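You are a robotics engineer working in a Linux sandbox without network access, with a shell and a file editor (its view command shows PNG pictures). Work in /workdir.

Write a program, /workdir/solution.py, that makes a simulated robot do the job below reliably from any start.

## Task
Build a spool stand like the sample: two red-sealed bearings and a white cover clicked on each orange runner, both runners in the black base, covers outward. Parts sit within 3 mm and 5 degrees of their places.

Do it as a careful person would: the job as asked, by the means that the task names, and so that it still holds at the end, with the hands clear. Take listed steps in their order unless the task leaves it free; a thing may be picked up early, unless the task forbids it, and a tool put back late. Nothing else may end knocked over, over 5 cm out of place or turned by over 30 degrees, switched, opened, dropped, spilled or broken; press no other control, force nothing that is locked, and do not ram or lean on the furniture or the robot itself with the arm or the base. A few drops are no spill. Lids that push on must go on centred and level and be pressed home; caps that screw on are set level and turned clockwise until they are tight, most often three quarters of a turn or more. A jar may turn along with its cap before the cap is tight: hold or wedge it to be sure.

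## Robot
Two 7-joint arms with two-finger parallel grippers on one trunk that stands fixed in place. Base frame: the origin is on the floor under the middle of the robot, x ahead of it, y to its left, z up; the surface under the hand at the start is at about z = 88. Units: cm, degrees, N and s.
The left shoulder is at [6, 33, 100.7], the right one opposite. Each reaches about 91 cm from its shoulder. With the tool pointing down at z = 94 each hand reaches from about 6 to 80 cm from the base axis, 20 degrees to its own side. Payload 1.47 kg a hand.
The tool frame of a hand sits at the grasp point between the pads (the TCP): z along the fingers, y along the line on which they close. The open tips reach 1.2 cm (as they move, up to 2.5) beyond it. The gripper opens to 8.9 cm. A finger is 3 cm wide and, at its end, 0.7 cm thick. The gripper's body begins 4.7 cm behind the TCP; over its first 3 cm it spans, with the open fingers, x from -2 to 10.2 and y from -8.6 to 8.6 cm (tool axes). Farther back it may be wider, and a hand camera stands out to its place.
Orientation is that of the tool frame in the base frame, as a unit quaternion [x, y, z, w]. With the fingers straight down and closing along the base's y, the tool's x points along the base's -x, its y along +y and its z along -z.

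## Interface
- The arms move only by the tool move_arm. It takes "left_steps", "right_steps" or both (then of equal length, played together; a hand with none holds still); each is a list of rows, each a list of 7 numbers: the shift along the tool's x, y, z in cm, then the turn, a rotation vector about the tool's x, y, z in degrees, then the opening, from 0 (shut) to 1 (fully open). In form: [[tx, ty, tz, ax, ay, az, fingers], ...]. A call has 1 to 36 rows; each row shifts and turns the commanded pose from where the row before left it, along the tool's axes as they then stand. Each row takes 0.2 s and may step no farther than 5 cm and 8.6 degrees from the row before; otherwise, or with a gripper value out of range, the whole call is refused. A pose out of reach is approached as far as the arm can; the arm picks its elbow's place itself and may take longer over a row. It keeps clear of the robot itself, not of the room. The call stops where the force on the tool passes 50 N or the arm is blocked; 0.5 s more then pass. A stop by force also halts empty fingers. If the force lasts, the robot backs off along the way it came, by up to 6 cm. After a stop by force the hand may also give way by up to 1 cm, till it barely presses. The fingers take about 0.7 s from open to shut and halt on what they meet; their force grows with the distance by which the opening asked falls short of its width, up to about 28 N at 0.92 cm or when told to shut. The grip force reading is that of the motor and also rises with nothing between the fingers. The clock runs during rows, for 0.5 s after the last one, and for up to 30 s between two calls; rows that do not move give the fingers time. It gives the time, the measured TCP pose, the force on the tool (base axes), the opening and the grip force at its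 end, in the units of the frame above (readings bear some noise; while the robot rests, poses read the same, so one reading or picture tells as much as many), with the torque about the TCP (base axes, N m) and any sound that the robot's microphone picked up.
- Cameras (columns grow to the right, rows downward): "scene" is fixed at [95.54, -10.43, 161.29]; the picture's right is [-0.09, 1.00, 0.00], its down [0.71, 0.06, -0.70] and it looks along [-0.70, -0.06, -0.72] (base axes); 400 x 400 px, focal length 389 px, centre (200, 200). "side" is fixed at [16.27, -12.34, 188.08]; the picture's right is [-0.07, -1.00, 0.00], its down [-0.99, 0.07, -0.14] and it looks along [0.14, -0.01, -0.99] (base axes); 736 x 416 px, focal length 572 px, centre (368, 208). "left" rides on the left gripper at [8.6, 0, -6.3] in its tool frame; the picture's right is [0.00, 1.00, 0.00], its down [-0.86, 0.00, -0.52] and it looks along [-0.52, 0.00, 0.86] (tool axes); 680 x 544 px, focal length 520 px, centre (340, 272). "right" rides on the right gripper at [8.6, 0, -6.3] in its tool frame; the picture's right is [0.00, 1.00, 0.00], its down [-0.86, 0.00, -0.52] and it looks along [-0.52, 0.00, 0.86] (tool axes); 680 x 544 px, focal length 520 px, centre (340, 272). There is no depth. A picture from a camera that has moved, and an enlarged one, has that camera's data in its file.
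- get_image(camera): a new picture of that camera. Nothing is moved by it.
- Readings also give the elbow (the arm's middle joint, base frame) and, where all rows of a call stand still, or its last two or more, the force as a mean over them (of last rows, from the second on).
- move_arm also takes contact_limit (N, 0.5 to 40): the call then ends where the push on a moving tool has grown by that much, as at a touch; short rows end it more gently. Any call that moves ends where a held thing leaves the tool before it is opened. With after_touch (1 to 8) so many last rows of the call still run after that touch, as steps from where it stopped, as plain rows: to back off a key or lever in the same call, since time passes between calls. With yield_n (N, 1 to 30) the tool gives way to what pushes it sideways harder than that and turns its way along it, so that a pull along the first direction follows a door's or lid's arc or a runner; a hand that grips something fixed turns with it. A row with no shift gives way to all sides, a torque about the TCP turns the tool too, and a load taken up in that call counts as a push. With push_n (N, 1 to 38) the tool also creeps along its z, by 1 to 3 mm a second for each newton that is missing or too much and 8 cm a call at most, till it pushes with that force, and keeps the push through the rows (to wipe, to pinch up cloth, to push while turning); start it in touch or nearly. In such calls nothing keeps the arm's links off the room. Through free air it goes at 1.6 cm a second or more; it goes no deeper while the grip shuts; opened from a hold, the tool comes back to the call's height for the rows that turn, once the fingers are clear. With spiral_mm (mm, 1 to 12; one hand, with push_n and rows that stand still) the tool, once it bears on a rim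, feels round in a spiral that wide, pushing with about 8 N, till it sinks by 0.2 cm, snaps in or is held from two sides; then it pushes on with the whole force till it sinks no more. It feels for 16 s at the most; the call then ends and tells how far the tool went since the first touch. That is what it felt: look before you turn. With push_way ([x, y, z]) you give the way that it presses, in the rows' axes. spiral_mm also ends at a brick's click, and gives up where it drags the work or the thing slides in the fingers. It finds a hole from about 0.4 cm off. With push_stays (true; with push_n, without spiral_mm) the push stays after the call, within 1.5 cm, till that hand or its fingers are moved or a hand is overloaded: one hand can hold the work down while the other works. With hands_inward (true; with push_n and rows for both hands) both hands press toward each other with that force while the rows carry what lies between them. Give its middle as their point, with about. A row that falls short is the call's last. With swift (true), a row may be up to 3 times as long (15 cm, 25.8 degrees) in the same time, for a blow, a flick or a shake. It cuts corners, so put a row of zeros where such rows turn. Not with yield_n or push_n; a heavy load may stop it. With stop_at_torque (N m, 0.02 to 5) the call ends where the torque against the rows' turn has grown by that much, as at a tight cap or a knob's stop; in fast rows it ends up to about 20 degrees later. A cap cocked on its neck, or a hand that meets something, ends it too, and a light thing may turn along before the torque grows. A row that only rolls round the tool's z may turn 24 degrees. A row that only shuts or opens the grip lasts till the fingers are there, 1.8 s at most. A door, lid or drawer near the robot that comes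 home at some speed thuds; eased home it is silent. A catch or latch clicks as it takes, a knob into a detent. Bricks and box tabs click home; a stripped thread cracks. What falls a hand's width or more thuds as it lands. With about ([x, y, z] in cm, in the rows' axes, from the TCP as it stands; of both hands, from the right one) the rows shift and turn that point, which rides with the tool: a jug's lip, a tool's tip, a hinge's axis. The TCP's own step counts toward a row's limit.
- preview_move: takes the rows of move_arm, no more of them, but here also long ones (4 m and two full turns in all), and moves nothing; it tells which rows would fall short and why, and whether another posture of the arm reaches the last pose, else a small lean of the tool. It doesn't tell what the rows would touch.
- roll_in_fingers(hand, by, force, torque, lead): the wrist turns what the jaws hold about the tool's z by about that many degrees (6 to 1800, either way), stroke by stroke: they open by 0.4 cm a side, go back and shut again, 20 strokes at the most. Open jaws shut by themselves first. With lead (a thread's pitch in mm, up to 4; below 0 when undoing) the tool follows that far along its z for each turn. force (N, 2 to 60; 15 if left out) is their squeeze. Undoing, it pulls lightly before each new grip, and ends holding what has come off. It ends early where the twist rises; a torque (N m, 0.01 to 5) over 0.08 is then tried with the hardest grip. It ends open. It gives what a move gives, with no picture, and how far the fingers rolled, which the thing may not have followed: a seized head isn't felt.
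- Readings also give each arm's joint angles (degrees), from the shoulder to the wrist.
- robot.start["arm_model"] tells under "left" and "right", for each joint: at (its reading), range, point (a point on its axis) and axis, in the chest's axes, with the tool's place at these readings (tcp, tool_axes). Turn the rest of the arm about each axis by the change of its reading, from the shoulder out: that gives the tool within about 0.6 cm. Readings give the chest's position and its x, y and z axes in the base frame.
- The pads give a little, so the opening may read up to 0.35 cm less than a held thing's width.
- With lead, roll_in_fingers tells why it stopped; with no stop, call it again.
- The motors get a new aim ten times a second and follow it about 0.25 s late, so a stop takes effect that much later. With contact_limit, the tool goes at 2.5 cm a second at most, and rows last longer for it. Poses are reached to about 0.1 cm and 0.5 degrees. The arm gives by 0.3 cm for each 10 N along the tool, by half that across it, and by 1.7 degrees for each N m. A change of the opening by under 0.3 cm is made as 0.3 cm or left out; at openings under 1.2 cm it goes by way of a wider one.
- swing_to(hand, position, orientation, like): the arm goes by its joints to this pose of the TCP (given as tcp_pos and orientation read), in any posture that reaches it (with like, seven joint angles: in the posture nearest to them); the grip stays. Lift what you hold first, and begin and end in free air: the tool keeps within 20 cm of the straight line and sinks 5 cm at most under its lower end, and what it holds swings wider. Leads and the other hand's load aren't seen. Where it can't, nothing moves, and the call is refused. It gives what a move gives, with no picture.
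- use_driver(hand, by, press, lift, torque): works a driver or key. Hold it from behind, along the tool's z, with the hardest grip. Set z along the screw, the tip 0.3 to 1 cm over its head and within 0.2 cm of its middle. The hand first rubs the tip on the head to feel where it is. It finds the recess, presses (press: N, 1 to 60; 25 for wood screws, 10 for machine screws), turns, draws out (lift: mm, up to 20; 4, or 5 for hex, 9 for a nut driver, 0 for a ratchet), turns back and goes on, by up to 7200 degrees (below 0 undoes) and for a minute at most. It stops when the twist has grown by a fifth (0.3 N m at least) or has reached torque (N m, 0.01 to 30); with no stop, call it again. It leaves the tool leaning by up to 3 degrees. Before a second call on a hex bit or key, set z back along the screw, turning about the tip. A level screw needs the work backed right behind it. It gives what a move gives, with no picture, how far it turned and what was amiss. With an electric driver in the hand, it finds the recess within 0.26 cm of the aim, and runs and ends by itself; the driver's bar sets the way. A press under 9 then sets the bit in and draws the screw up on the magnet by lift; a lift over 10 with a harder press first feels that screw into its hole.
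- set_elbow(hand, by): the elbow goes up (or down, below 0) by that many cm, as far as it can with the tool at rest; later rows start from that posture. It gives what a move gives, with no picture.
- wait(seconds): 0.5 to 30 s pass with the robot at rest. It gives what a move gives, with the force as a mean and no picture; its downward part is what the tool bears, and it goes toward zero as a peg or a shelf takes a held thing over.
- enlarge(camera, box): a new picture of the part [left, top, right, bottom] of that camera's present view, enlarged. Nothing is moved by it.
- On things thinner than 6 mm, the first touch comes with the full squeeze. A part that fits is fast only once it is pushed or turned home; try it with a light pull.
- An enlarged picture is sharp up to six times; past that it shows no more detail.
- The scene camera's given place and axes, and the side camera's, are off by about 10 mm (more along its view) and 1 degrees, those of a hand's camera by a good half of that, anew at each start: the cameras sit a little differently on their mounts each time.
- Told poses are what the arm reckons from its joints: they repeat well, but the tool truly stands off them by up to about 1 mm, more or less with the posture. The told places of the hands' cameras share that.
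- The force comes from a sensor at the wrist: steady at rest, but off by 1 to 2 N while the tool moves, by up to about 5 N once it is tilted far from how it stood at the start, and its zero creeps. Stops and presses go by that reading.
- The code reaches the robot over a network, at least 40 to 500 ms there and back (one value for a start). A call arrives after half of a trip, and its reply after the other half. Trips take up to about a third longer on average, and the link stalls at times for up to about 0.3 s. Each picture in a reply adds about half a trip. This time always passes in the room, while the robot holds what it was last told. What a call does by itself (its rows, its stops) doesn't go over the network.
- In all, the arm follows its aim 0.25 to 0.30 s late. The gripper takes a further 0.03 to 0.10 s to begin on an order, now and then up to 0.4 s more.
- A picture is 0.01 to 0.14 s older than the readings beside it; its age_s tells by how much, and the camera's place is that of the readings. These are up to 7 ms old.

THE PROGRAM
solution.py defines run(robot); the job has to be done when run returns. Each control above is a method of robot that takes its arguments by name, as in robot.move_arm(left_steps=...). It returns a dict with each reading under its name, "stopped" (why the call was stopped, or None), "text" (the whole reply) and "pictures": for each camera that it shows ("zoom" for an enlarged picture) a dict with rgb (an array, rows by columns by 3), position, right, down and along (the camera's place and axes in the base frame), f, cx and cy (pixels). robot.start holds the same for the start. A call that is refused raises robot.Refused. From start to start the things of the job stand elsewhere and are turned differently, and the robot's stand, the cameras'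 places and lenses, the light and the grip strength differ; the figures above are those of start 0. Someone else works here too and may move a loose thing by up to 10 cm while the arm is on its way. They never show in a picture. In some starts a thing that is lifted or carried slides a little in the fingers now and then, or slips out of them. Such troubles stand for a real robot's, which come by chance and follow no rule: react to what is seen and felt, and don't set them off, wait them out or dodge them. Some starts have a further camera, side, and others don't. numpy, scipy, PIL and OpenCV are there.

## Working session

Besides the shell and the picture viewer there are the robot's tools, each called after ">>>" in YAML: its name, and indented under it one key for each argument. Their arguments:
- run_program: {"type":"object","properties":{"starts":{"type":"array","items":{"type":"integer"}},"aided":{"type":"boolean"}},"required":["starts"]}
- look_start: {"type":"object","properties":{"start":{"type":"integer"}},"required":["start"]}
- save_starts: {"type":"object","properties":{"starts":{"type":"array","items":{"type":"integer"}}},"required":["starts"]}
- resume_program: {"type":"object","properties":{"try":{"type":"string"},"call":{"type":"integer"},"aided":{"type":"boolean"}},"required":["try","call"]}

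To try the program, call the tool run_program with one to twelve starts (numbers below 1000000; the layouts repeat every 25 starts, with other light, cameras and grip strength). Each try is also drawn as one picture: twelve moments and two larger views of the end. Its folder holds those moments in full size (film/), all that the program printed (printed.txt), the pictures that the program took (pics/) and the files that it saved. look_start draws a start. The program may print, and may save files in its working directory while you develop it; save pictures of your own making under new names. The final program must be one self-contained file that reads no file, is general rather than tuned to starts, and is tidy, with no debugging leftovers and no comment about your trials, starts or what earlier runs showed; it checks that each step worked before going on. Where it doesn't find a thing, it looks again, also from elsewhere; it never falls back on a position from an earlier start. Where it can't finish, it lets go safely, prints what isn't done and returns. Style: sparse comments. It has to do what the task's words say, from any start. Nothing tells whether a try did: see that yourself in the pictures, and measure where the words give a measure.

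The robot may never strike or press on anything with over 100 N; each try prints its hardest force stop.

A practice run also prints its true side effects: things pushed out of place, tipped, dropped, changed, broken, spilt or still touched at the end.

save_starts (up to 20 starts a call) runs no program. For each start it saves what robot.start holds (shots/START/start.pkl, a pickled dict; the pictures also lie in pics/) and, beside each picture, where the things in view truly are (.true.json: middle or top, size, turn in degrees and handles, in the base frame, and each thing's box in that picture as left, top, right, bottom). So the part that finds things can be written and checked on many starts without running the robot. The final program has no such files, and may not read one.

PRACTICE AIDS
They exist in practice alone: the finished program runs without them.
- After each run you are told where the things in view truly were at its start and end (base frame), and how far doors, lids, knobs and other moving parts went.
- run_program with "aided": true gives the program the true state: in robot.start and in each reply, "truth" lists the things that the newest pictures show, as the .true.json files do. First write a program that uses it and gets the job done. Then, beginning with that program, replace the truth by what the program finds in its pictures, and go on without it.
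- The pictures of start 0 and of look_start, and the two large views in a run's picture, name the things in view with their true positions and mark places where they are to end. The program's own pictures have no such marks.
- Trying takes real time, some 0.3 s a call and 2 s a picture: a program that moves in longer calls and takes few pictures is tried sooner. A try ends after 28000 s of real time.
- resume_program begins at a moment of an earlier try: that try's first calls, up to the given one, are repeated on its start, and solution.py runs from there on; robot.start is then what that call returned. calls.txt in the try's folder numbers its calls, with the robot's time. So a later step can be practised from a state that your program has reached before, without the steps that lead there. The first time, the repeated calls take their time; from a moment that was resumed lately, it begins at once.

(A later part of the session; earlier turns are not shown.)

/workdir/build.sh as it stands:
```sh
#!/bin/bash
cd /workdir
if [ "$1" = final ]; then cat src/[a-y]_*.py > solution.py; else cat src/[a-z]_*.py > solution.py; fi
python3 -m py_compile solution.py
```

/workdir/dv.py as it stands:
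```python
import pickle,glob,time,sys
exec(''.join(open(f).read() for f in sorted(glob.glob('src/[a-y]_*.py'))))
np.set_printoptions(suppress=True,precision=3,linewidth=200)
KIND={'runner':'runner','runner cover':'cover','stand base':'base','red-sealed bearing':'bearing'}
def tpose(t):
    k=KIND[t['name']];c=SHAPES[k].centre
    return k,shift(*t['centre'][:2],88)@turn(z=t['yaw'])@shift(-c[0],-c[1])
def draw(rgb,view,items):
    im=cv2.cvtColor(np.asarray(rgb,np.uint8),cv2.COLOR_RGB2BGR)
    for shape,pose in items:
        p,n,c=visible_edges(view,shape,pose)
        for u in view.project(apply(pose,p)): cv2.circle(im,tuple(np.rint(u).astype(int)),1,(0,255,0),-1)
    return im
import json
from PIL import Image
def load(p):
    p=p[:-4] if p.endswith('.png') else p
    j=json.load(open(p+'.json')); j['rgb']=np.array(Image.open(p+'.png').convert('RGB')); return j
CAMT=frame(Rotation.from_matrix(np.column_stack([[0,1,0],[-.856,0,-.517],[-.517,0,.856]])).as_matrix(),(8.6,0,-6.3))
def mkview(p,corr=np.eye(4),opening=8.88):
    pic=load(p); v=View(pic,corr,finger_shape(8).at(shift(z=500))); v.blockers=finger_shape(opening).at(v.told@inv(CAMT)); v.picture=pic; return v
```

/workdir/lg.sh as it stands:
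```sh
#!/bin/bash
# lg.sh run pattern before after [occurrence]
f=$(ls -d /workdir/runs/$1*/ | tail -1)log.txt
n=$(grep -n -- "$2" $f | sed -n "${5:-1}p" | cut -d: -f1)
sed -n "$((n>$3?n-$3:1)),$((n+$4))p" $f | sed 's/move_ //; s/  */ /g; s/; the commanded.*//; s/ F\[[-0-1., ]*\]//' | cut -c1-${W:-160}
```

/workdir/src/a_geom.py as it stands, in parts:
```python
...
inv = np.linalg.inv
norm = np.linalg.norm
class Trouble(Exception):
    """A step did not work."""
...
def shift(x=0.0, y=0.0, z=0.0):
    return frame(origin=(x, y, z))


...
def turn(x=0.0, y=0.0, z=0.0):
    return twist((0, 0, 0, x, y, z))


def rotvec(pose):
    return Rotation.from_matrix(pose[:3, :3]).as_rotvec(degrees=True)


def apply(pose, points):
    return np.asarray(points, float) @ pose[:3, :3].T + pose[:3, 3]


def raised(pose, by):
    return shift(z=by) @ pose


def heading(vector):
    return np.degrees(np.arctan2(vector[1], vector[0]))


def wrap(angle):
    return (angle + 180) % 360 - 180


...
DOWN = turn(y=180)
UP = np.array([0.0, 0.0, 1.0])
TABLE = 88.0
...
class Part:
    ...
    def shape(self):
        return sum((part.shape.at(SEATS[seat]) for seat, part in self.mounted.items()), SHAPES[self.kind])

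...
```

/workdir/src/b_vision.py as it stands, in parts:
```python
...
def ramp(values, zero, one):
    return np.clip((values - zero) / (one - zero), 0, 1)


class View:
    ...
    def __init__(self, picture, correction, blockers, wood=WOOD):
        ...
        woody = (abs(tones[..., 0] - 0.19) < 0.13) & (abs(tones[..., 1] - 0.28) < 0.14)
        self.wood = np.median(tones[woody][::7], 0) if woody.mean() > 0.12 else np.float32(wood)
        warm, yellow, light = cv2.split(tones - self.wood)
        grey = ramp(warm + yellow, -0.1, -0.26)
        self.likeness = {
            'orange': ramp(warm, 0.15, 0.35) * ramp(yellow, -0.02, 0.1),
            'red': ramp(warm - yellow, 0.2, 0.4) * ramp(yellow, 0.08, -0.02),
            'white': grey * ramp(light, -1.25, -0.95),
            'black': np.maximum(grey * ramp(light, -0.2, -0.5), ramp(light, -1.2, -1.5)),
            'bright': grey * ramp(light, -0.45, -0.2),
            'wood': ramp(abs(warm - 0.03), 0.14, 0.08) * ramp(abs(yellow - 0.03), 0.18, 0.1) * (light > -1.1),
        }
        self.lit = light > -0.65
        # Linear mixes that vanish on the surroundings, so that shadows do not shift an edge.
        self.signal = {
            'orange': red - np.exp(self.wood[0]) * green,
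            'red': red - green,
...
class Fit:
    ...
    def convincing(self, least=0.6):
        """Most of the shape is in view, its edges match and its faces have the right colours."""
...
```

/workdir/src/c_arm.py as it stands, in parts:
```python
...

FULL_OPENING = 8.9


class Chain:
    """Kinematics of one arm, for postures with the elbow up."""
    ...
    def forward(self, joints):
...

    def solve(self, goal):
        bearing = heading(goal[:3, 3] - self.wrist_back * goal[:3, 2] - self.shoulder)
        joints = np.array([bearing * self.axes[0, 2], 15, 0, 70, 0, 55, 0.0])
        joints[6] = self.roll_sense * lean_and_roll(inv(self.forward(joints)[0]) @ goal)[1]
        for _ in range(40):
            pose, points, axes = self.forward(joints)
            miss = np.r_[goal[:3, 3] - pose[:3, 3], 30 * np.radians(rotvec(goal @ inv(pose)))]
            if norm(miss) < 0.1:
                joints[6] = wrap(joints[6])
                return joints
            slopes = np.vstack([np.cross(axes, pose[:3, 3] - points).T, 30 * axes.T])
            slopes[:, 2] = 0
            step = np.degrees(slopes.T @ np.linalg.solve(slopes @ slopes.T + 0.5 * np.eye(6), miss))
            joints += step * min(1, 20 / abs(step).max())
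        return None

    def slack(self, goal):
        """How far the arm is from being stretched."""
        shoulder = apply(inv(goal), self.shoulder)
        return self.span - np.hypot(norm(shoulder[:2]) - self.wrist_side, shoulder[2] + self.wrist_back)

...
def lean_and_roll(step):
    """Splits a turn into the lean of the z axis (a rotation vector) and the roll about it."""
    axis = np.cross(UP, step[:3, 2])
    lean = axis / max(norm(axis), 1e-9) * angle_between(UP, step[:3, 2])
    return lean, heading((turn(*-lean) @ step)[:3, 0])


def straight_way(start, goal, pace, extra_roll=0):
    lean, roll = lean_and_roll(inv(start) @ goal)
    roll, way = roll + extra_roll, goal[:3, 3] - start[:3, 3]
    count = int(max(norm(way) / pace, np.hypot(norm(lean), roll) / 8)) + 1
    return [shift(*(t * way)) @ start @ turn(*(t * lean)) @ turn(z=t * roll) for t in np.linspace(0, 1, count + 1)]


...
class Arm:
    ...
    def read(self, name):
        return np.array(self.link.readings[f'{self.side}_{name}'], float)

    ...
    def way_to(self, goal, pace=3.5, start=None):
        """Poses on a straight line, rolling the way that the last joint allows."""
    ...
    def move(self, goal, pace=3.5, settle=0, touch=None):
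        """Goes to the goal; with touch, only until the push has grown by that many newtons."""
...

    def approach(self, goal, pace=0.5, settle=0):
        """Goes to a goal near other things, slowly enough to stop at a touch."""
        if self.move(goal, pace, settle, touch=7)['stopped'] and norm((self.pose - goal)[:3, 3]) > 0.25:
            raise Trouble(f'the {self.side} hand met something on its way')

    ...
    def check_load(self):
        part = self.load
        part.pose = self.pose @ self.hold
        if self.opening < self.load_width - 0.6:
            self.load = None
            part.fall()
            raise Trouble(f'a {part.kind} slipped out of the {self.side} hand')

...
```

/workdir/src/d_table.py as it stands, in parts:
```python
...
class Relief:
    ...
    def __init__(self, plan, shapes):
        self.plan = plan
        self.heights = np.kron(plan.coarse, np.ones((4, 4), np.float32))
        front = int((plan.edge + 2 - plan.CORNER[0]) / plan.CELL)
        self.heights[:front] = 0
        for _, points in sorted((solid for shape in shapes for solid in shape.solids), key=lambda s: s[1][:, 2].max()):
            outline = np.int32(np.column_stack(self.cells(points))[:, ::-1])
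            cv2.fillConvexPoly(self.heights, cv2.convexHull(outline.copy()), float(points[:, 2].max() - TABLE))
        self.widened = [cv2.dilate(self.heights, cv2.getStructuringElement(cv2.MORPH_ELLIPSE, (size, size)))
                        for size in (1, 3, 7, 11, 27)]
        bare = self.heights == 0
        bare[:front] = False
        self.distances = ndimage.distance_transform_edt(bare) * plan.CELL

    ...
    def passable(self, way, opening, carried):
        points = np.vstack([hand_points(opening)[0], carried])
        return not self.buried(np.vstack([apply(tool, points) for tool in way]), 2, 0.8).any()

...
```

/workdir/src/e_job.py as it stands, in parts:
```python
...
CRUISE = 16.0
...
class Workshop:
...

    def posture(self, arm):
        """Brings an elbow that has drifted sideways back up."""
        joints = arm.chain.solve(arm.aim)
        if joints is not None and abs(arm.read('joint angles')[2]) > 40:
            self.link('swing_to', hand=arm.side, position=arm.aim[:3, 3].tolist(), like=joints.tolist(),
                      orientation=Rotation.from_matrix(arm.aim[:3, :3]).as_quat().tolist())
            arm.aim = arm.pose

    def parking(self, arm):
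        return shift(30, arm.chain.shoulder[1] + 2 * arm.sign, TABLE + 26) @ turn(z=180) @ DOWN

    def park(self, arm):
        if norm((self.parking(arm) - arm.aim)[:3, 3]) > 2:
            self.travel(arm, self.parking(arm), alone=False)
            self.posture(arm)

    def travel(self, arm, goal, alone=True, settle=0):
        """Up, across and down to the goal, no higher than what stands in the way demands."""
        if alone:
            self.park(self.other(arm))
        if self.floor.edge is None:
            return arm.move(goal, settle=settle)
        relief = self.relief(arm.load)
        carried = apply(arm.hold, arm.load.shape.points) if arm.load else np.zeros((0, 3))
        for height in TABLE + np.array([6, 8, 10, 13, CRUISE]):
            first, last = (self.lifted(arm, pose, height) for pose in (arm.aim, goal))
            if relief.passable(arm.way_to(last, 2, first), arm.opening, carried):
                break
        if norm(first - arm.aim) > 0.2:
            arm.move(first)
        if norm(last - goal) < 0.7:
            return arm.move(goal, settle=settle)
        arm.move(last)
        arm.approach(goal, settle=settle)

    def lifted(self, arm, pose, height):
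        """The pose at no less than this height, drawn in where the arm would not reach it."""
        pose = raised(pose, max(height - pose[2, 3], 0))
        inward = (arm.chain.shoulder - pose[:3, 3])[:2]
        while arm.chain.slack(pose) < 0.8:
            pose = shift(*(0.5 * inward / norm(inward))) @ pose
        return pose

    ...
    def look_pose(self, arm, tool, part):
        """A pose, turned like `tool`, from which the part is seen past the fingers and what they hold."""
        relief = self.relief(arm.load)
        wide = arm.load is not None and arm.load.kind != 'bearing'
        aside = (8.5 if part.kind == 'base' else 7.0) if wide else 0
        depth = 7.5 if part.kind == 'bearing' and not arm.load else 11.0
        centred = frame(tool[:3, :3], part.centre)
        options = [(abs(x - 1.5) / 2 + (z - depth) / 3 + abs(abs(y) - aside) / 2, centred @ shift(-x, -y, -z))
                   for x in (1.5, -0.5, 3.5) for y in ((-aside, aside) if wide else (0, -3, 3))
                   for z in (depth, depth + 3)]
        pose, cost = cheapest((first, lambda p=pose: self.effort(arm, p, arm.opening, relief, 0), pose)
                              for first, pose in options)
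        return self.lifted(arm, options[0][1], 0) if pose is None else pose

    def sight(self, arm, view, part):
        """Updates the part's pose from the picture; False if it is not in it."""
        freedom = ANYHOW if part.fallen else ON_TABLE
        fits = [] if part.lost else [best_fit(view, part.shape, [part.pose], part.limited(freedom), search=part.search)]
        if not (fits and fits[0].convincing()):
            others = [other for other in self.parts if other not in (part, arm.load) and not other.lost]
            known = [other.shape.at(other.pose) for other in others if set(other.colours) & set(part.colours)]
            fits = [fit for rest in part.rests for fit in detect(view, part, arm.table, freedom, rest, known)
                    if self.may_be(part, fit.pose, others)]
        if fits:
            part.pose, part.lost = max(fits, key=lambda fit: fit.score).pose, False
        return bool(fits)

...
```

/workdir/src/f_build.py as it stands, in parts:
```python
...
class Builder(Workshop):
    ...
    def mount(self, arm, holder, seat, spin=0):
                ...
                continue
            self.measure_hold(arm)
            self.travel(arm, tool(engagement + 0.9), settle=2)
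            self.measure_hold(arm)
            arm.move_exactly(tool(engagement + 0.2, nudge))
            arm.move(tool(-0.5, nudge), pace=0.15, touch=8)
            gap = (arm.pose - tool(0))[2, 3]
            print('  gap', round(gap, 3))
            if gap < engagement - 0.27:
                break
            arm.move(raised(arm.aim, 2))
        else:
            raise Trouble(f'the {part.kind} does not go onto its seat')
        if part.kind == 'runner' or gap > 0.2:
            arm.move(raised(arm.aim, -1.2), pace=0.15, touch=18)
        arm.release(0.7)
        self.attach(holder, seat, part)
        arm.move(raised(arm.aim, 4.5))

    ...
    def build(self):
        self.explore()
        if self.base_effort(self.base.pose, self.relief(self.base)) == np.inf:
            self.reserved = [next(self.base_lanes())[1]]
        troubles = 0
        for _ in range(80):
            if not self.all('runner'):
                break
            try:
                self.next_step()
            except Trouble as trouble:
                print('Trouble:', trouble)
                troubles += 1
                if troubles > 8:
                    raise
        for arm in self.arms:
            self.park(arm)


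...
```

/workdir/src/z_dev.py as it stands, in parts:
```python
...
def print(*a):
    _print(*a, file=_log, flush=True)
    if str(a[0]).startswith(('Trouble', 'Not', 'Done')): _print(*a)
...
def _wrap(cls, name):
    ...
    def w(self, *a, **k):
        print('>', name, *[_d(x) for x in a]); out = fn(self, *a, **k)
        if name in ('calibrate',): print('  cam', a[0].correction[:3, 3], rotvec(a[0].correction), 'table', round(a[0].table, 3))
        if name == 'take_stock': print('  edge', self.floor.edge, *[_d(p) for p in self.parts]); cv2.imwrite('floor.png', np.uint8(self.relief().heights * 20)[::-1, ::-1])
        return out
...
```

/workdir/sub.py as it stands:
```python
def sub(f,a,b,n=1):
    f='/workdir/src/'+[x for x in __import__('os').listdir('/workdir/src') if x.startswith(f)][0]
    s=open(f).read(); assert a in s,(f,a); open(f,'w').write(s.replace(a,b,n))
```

```bash
cd /workdir && cat > t8.py <<'E'
from dv import *
s=pickle.load(open('shots/3/start.pkl','rb')); ch=Chain(s,'right')
_,rec=pickle.load(open('runs/012_start3/rec.pkl','rb'))
def follow(j,way,w=np.ones(7)):
    j=j.copy()
    for goal in way:
        for _ in range(2):
            pose,points,axes=ch.forward(j)
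            miss=np.r_[goal[:3,3]-pose[:3,3],30*np.radians(rotvec(goal@inv(pose)))]
            sl=np.vstack([np.cross(axes,pose[:3,3]-points).T,30*axes.T])*w
            j+=w*np.degrees(sl.T@np.linalg.solve(sl@sl.T+0.5*np.eye(6),miss))
    return j
for j0,way,j1,el in rec:
    j=follow(j0,way); print(j0.round(0),j1.round(0),j.round(0),'el',ch.forward(j0)[1][3].round(1),el,ch.forward(j)[1][3].round(1))
E
python3 t8.py
```

```text
[  36.  -28.   -7.  104.   -4.  104. -151.] [  1. -15.   9. 111.   3.  84.   9.] [  0. -15.  10. 111.   3.  84.   9.] el [ -1.2 -38.9 129. ] [  3.2  -32.2  130.31] [  3.2 -32.1 130.3]
[  1. -15.   9. 111.   3.  84.   9.] [ 11.   1.  25. 110.  -1.  69.  36.] [ 11.   1.  25. 110.  -0.  69.  36.] el [  3.2 -32.2 130.3] [ 10.69 -29.79 129.91] [ 10.7 -29.8 129.9]
[ 11.   1.  25. 110.  -1.  69.  36.] [ 11.   1.  25. 110.  -0.  69. -54.] [ 10.   1.  25. 110.  -0.  69. -54.] el [ 10.7 -29.8 129.9] [ 10.8  -29.79 129.89] [ 10.7 -29.8 129.9]
[ 11.   1.  25. 110.  -0.  69. -54.] [ 13.   1.  23. 110.  -0.  69. 116.] [ 12.   1.  23. 110.  -0.  69. 116.] el [ 10.7 -29.8 129.9] [ 10.69 -29.8  129.9 ] [ 10.7 -29.8 129.9]
[ 13.   1.  23. 110.  -0.  69. 116.] [  6.   9.  16. 100.  -3.  71. 102.] [  6.   9.  16. 101.  -3.  71. 102.] el [ 10.7 -29.8 129.9] [ 15.6  -30.6  128.79] [ 15.5 -30.6 128.8]
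[  6.   9.  16. 100.  -3.  71. 102.] [ 17.  -4.  28. 115.   2.  68.  25.] [ 16.  -3.  29. 115.   2.  68.  24.] el [ 15.6 -30.6 128.8] [  7.9  -29.79 130.21] [  8.  -29.8 130.2]
[ 17.  -4.  28. 115.   2.  68.  25.] [ 22.  25.  35.  74. -14.  85.  -4.] [ 24.  24.  32.  75. -13.  84.  -5.] el [  7.9 -29.8 130.2] [ 19.89 -24.01 125.4 ] [ 19.4 -23.9 125.7]
[ 22.  25.  35.  74. -14.  85.  -4.] [ -2.  -5.  17. 108.   2.  76.  15.] [ -3.  -4.  19. 108.   1.  76.  15.] el [ 19.9 -24.  125.4] [  8.71 -31.51 130.29] [  8.9 -31.5 130.3]
[ -2.  -5.  17. 108.   2.  76.  15.] [ -1.  -4.  11. 120.  51.  66. -13.] [ -1.  -5.  11. 120.  51.  66. -13.] el [  8.7 -31.5 130.3] [  8.91 -32.1  130.32] [  8.8 -32.  130.3]
[ -1.  -4.  11. 120.  51.  66. -13.] [ -1.  -4.  17. 108.   1.  76.  16.] [ -1.  -4.  17. 108.   1.  76.  15.] el [  8.8 -32.1 130.3] [  8.91 -31.49 130.32] [  8.9 -31.5 130.3]
```

```bash
cd /workdir
python3 - <<'E'
from sub import sub
s=open('/workdir/src/c_arm.py').read()
a=s.index("    def solve(self"); b=s.index("    def slack")
s=s[:a]+'''    def step(self, joints, goal, lean=None):
        """The least change of the joints toward the goal; with lean, the elbow goes that far to the left."""
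        pose, points, axes = self.forward(joints)
        miss = np.r_[goal[:3, 3] - pose[:3, 3], 30 * np.radians(rotvec(goal @ inv(pose)))]
        slopes = np.vstack([np.cross(axes, pose[:3, 3] - points).T, 30 * axes.T])
        if lean is not None:
            left = self.leftward(points)
            miss = np.r_[miss, lean - (points[3] - self.shoulder) @ left]
            slopes = np.vstack([slopes, np.cross(axes, points[3] - points) @ left * (np.arange(7) < 3)])
        change = np.degrees(slopes.T @ np.linalg.solve(slopes @ slopes.T + 0.5 * np.eye(len(miss)), miss))
        return joints + change * min(1, 20 / max(abs(change).max(), 1e-9)), norm(miss)

    def leftward(self, points):
        left = np.cross(UP, points[4] - self.shoulder)
        return left / norm(left)

    def solve(self, goal, lean=0):
        bearing = heading(goal[:3, 3] - self.wrist_back * goal[:3, 2] - self.shoulder)
        joints = np.array([bearing * self.axes[0, 2], 15, 0, 70, 0, 55, 0.0])
        joints[6] = self.roll_sense * lean_and_roll(inv(self.forward(joints)[0]) @ goal)[1]
        for _ in range(40):
            joints, miss = self.step(joints, goal, lean)
            if miss < 0.3:
                joints[6] = wrap(joints[6])
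                return joints
        return None

    def awkwardness(self, joints, way):
        """How far, at worst along the way, the elbow sticks out sideways or a joint nears its limit."""
        worst = 0.0
        for goal in way:
            for _ in range(2):
                joints, _ = self.step(joints, goal)
            _, points, axes = self.forward(joints)
            housing = points[3] - ELBOW_HOUSING * axes[3]
            outside = abs(housing[1]) - abs(self.shoulder[1]) - ELBOW_HOUSING - 1
            leaning = abs((points[3] - self.shoulder) @ self.leftward(points)) - 19
            bent = (abs(joints - self.range.mean(1)) - np.ptp(self.range, 1) / 2 + 12).max()
            worst = max(worst, outside, leaning / 4, bent / 5)
        return worst

'''+s[b:]
s=s.replace("FULL_OPENING = 8.9\n","FULL_OPENING = 8.9\nELBOW_HOUSING = 12.0\n")
s=s.replace('''    def approach(self''','''    def better_posture(self, way):
        """Joint angles at the way's start from which it is less awkward to follow, or None."""
        now = self.chain.awkwardness(self.read('joint angles'), way)
        if now < 0.3:
            return None
        postures = [self.chain.solve(way[0], lean) for lean in (6, 0, 11, 16, -6)]
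        costed = [(self.chain.awkwardness(joints, way), joints) for joints in postures
                  if joints is not None and abs(joints[6] - self.read('joint angles')[6]) < 150]
        cost, joints = min(costed, key=lambda option: option[0], default=(np.inf, None))
        return joints if cost < now - 0.25 else None

    def swing(self, pose, joints):
        reply = self.link('swing_to', hand=self.side, position=pose[:3, 3].tolist(), like=joints.tolist(),
                          orientation=Rotation.from_matrix(pose[:3, :3]).as_quat().tolist())
        self.aim = self.pose
        if self.load:
            self.check_load()
        if reply['stopped']:
            raise Trouble(f'the {self.side} arm fell short: {reply["stopped"]}')

    def approach(self''')
open('/workdir/src/c_arm.py','w').write(s)
s=open('/workdir/src/e_job.py').read()
a=s.index("    def posture(self"); b=s.index("    def parking")
s=s[:a]+s[b:]
s=s.replace("            self.posture(arm)\n","")
a=s.index("        if self.floor.edge is None:"); b=s.index("    def lifted")
s=s[:a]+'''        first, last = self.route(arm, goal, (6, 8, 10, 13, CRUISE))
        if arm.better_posture(self.legs(arm, first, last, goal)) is not None:
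            first, last = self.route(arm, goal, (13, CRUISE))
        if norm(first - arm.aim) > 0.2:
            arm.move(first)
        joints = arm.better_posture(self.legs(arm, first, last, goal))
        if joints is not None:
            arm.swing(first, joints)
        if norm(last - goal) < 0.7:
            return arm.move(goal, settle=settle)
        arm.move(last)
        arm.approach(goal, settle=settle)

    def route(self, arm, goal, heights):
        """The two ends of the lowest free crossing."""
        if self.floor.edge is None:
            return arm.aim, goal
        relief = self.relief(arm.load)
        carried = apply(arm.hold, arm.load.shape.points) if arm.load else np.zeros((0, 3))
        for height in heights:
            first, last = (self.lifted(arm, pose, TABLE + height) for pose in (arm.aim, goal))
            if relief.passable(arm.way_to(last, 2, first), arm.opening, carried):
                break
        return first, last

    def legs(self, arm, first, last, goal):
        """The way to the goal, and on down to the work that usually follows."""
        work = raised(goal, -min(goal[2, 3] - TABLE - 3, 9) * (goal[2, 3] < TABLE + CRUISE))
        return arm.way_to(last, 4, first) + straight_way(last, work, 4)[1:]

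'''+s[b:]
s=s.replace("""        depth = 7.5 if part.kind == 'bearing' and not arm.load else 11.0
""","""        depth = 13.0 if part.kind == 'base' else 7.5 if part.kind == 'bearing' and not arm.load else 11.0
        ahead = -1.5 if wide else 1.2
""")
s=s.replace("""(abs(x - 1.5) / 2 + (z - depth) / 3 + abs(abs(y) - aside) / 2, centred @ shift(-x, -y, -z))
                   for x in (1.5, -0.5, 3.5) for y""","""(abs(x) / 2 + (z - depth) / 3 + abs(abs(y) - aside) / 2, centred @ shift(-ahead - x, -y, -z))
                   for x in (0, -2, 2) for y""")
s=s.replace("if not (fits and fits[0].convincing()):","if not (fits and fits[0].convincing(0.5)):")
open('/workdir/src/e_job.py','w').write(s)
sub('b',"ramp(light, -1.2, -1.5))","ramp(light, -0.6, -0.9))")
sub('d',"""        front = int(""","""        x, y = np.indices(plan.CELLS) * plan.CELL + plan.CORNER[:, None, None]
        self.heights[(self.heights == plan.TALL) & ((x > plan.edge + 40) | (abs(y) > 46))] = 40
        front = int(""")
sub('f',"""            if gap < engagement - 0.27:
                break
            arm.move(raised(arm.aim, 2))""","""            if -0.3 < gap < engagement - 0.27:
                break
            arm.move(raised(arm.aim, 2.5))""")
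sub('f',"""        troubles = 0
""","""        troubles = []
""")
sub('f',"""                troubles += 1
                if troubles > 8:""","""                troubles.append(str(trouble)[:30])
                if len(troubles) > 7 or troubles.count(troubles[-1]) > 2:""")
sub('z',"""j3={j[2]:.0f} j7={j[6]:.0f} ez{r[h+'_elbow'][2]:.0f}\"""","""j7={j[6]:.0f} e{r[h+'_elbow'][1]:.0f},{r[h+'_elbow'][2]:.0f}\"""")
sub('z',"np.uint8(self.relief().heights * 20)","np.uint8(np.minimum(self.relief().heights * 16, 255))")
E
cat > t9.py <<'E'
from dv import *
s=pickle.load(open('shots/3/start.pkl','rb'))
for side in ('left','right'):
  ch=Chain(s,side); sg=1 if side=='left' else -1
  for p,yaw,T in [((30,35*sg,114),0,np.eye(4)),((28,25*sg,91),90,np.eye(4)),((45,5*sg,100),-80,np.eye(4)),((70,10*sg,91),20,np.eye(4)),((50,5*sg,99),0,turn(x=45*sg)),((80,10*sg,91),0,turn(y=30))]:
    g=shift(*p)@turn(z=yaw+180)@DOWN@T; t=time.time()
    js=[ch.solve(g,l) for l in (0,6,16,-6)]
    print(side,p,*[None if j is None else (j.round(0),round(ch.awkwardness(j,[g]),1)) for j in js[:3]],round(time.time()-t,3))
E
python3 t9.py | sed 's/array//g; s/np.float64//g; s/  */ /g'; sed -n 1,30p t4.py
```

```text
left (30, 35, 114) (([ -5., -43., -0., 124., -0., 99., -5.]), 0.0) (([ 10., -44., -8., 124., -6., 99., 3.]), 0.0) (([-143., 49., 159., 123., -16., 103., 19.]), 0.0) 0.011
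left (28, 25, 91) (([ 20., -48., -0., 165., -0., 63., 110.]), 0.0) (([ 32., -49., -11., 165., -10., 64., 118.]), 0.0) (([-129., 54., 150., 164., -25., 69., 133.]), 0.0) 0.012
left (45, 5, 100) (([ 36., 1., -0., 110., 0., 69., -44.]), 0.0) (([-47., 13., 89., 110., -14., 70., -33.]), 0.0) (([-42., 40., 99., 108., -40., 82., -14.]), 0.0) 0.009
left (70, 10, 91) (([20., 48., 0., 56., -0., 76., 40.]), 0.0) (([ -4., 59., 54., 54., -44., 85., 57.]), 0.0) None 0.015
left (50, 5, 99) (([ 47., 37., -0., 67., -31., 109., 46.]), 0.0) (([ 22., 44., 45., 65., -53., 121., 57.]), 0.0) None 0.016
left (80, 10, 91) (([ 19., 47., 0., 69., -16., 37., 29.]), 0.0) (([ -3., 53., 39., 66., -55., 47., 46.]), 0.0) None 0.015
right (30, -35, 114) (([ -5., -43., -0., 124., -0., 99., -5.]), 0.0) (([-20., -44., 8., 124., 6., 99., -13.]), 0.0) (([ 133., 49., -159., 123., 16., 103., -29.]), 0.0) 0.01
right (28, -25, 91) (([ 20., -48., -0., 165., -0., 63., -70.]), (4.5)) (([ 8., -49., 11., 165., 9., 64., -78.]), (0.1)) (([ 168., 54., -150., 164., 26., 69., -93.]), (1.1)) 0.011
right (45, -5, 100) (([ 36., 1., 0., 110., -0., 69., 116.]), 0.0) (([119., 13., -89., 110., 14., 70., 105.]), 0.0) (([114., 40., -99., 108., 40., 82., 86.]), 0.0) 0.009
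right (70, -10, 91) (([20., 48., 0., 56., -0., 76., -0.]), 0.0) (([ 44., 59., -54., 53., 44., 85., -17.]), 0.0) None 0.015
right (50, -5, 99) (([ 47., 37., 0., 67., -31., 109., 46.]), 0.0) (([ 72., 43., -42., 69., -10., 103., 32.]), 0.0) None 0.015
right (80, -10, 91) (([ 19., 47., 0., 69., -16., 37., 29.]), 0.0) (([ 42., 53., -37., 68., 27., 39., 8.]), 0.0) None 0.014
from dv import *
import json
data=[]
for s in range(25):
    d=pickle.load(open(f'shots/{s}/start.pkl','rb'))
    for h in('left','right'): data.append((f'{s}{h}',d['pictures'][h],frame(Rotation.from_quat(d[h+'_orientation']).as_matrix(),d[h+'_tcp_pos']),json.load(open(f'shots/{s}/pics/000_{h}.true.json'))['things']))
for f in glob.glob('runs/006*/shots.pkl'):
    for i,s in enumerate(pickle.load(open(f,'rb'))): data.append((f'{f[9:16]} {i}',s['pic'],s['T'][s['h']],s['truth']))
sc={};t0=time.time()
for n,p,T,th in data:
    v=View(p,np.eye(4),finger_shape(8.88).at(T));fm=v.mask(v.blockers)
    tr=[tpose(t) for t in th if t['name'] in KIND]
    for k in SHAPES:
        fs=detect(v,Part(k),88,(3,3,1,1,1,30) if k!='bearing' else (3,3,.5,0,0,0));used=set()
        for kk,P in tr:
            if kk!=k:continue
            px=v.project(apply(P,SHAPES[k].points));vis=v.inside(px,20).all() and not v.sample(np.uint8(fm),px).any()
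            m=[i for i,F in enumerate(fs) if norm((F.pose-P)[:2,3])<2.5 and (k in('bearing','base') or abs(wrap(heading(F.pose[:3,0])-heading(P[:3,0])))<8)]
            used|=set(m)
            if m: sc.setdefault(k,[]).append(fs[m[0]].score)
            elif vis: print('miss',n,k,px.mean(0))
        for i,F in enumerate(fs):
            if i not in used: print('false',n,k,F.pose[:3,3],round(F.score,2),F.count)
for k,v in sc.items():print(k,len(v),np.percentile(v,[0,5,25,50]))
print((time.time()-t0)/len(data))
```

```bash
cd /workdir && python3 - <<'E'
from sub import sub
sub('c',"""        for _ in range(40):
            joints, miss = self.step(joints, goal, lean)
            if miss < 0.3:
                joints[6] = wrap(joints[6])
                return joints
        return None
""","""        for leaning in np.linspace(0, lean, abs(lean) // 2 + 1):
            for _ in range(40):
                joints, miss = self.step(joints, goal, leaning)
                if miss < 0.3:
                    break
            else:
                return None
        joints[6] = wrap(joints[6])
        return joints
""")
sub('c',"worst = max(worst, outside, leaning / 4, bent / 5)","worst = max(worst, outside, leaning / 4, bent / 5, (abs(joints[2]) - 125) / 20)")
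E
sed -i 's/fs=detect(v,Part(k),88,(3,3,1,1,1,30) if k!=.bearing. else (3,3,.5,0,0,0))/fs=[f for f in detect(v,Part(k),88,(3,3,1,1,1,30)) if k=="bearing" or f.stands_alone()]/' t4.py
python3 t9.py | sed 's/array//g; s/np.float64//g; s/  */ /g' | tail -6; python3 t4.py; ./build.sh
```

```text
right (30, -35, 114) (([ -5., -43., -0., 124., -0., 99., -5.]), 0.0) (([-20., -44., 8., 124., 6., 99., -13.]), 0.0) (([-47., -49., 21., 123., 16., 103., -29.]), 0.0) 0.016
right (28, -25, 91) (([ 20., -48., -0., 165., -0., 63., -70.]), (4.5)) (([ 8., -49., 11., 165., 9., 64., -78.]), (0.1)) (([-12., -54., 30., 164., 26., 69., -93.]), 0.0) 0.018
right (45, -5, 100) (([ 36., 1., 0., 110., -0., 69., 116.]), 0.0) (([119., 13., -89., 110., 14., 70., 105.]), 0.0) (([114., 40., -99., 108., 40., 82., 86.]), 0.0) 0.015
right (70, -10, 91) (([20., 48., 0., 56., -0., 76., -0.]), 0.0) (([ 44., 59., -54., 53., 44., 85., -17.]), 0.0) None 0.023
right (50, -5, 99) (([ 47., 37., 0., 67., -31., 109., 46.]), 0.0) (([ 73., 43., -42., 69., -10., 103., 32.]), 0.0) None 0.025
right (80, -10, 91) (([ 19., 47., 0., 69., -16., 37., 29.]), 0.0) (([ 42., 53., -37., 68., 27., 39., 8.]), 0.0) None 0.022
miss 7right runner [499.189 431.94 ]
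miss start0/ 10 cover [287.24  242.149]
runner 114 [0.756 0.842 0.92  0.941]
cover 118 [0.685 0.768 0.864 0.947]
bearing 259 [0.613 1.    1.    1.   ]
base 48 [0.738 0.756 0.889 0.956]
0.4373147861281438
```

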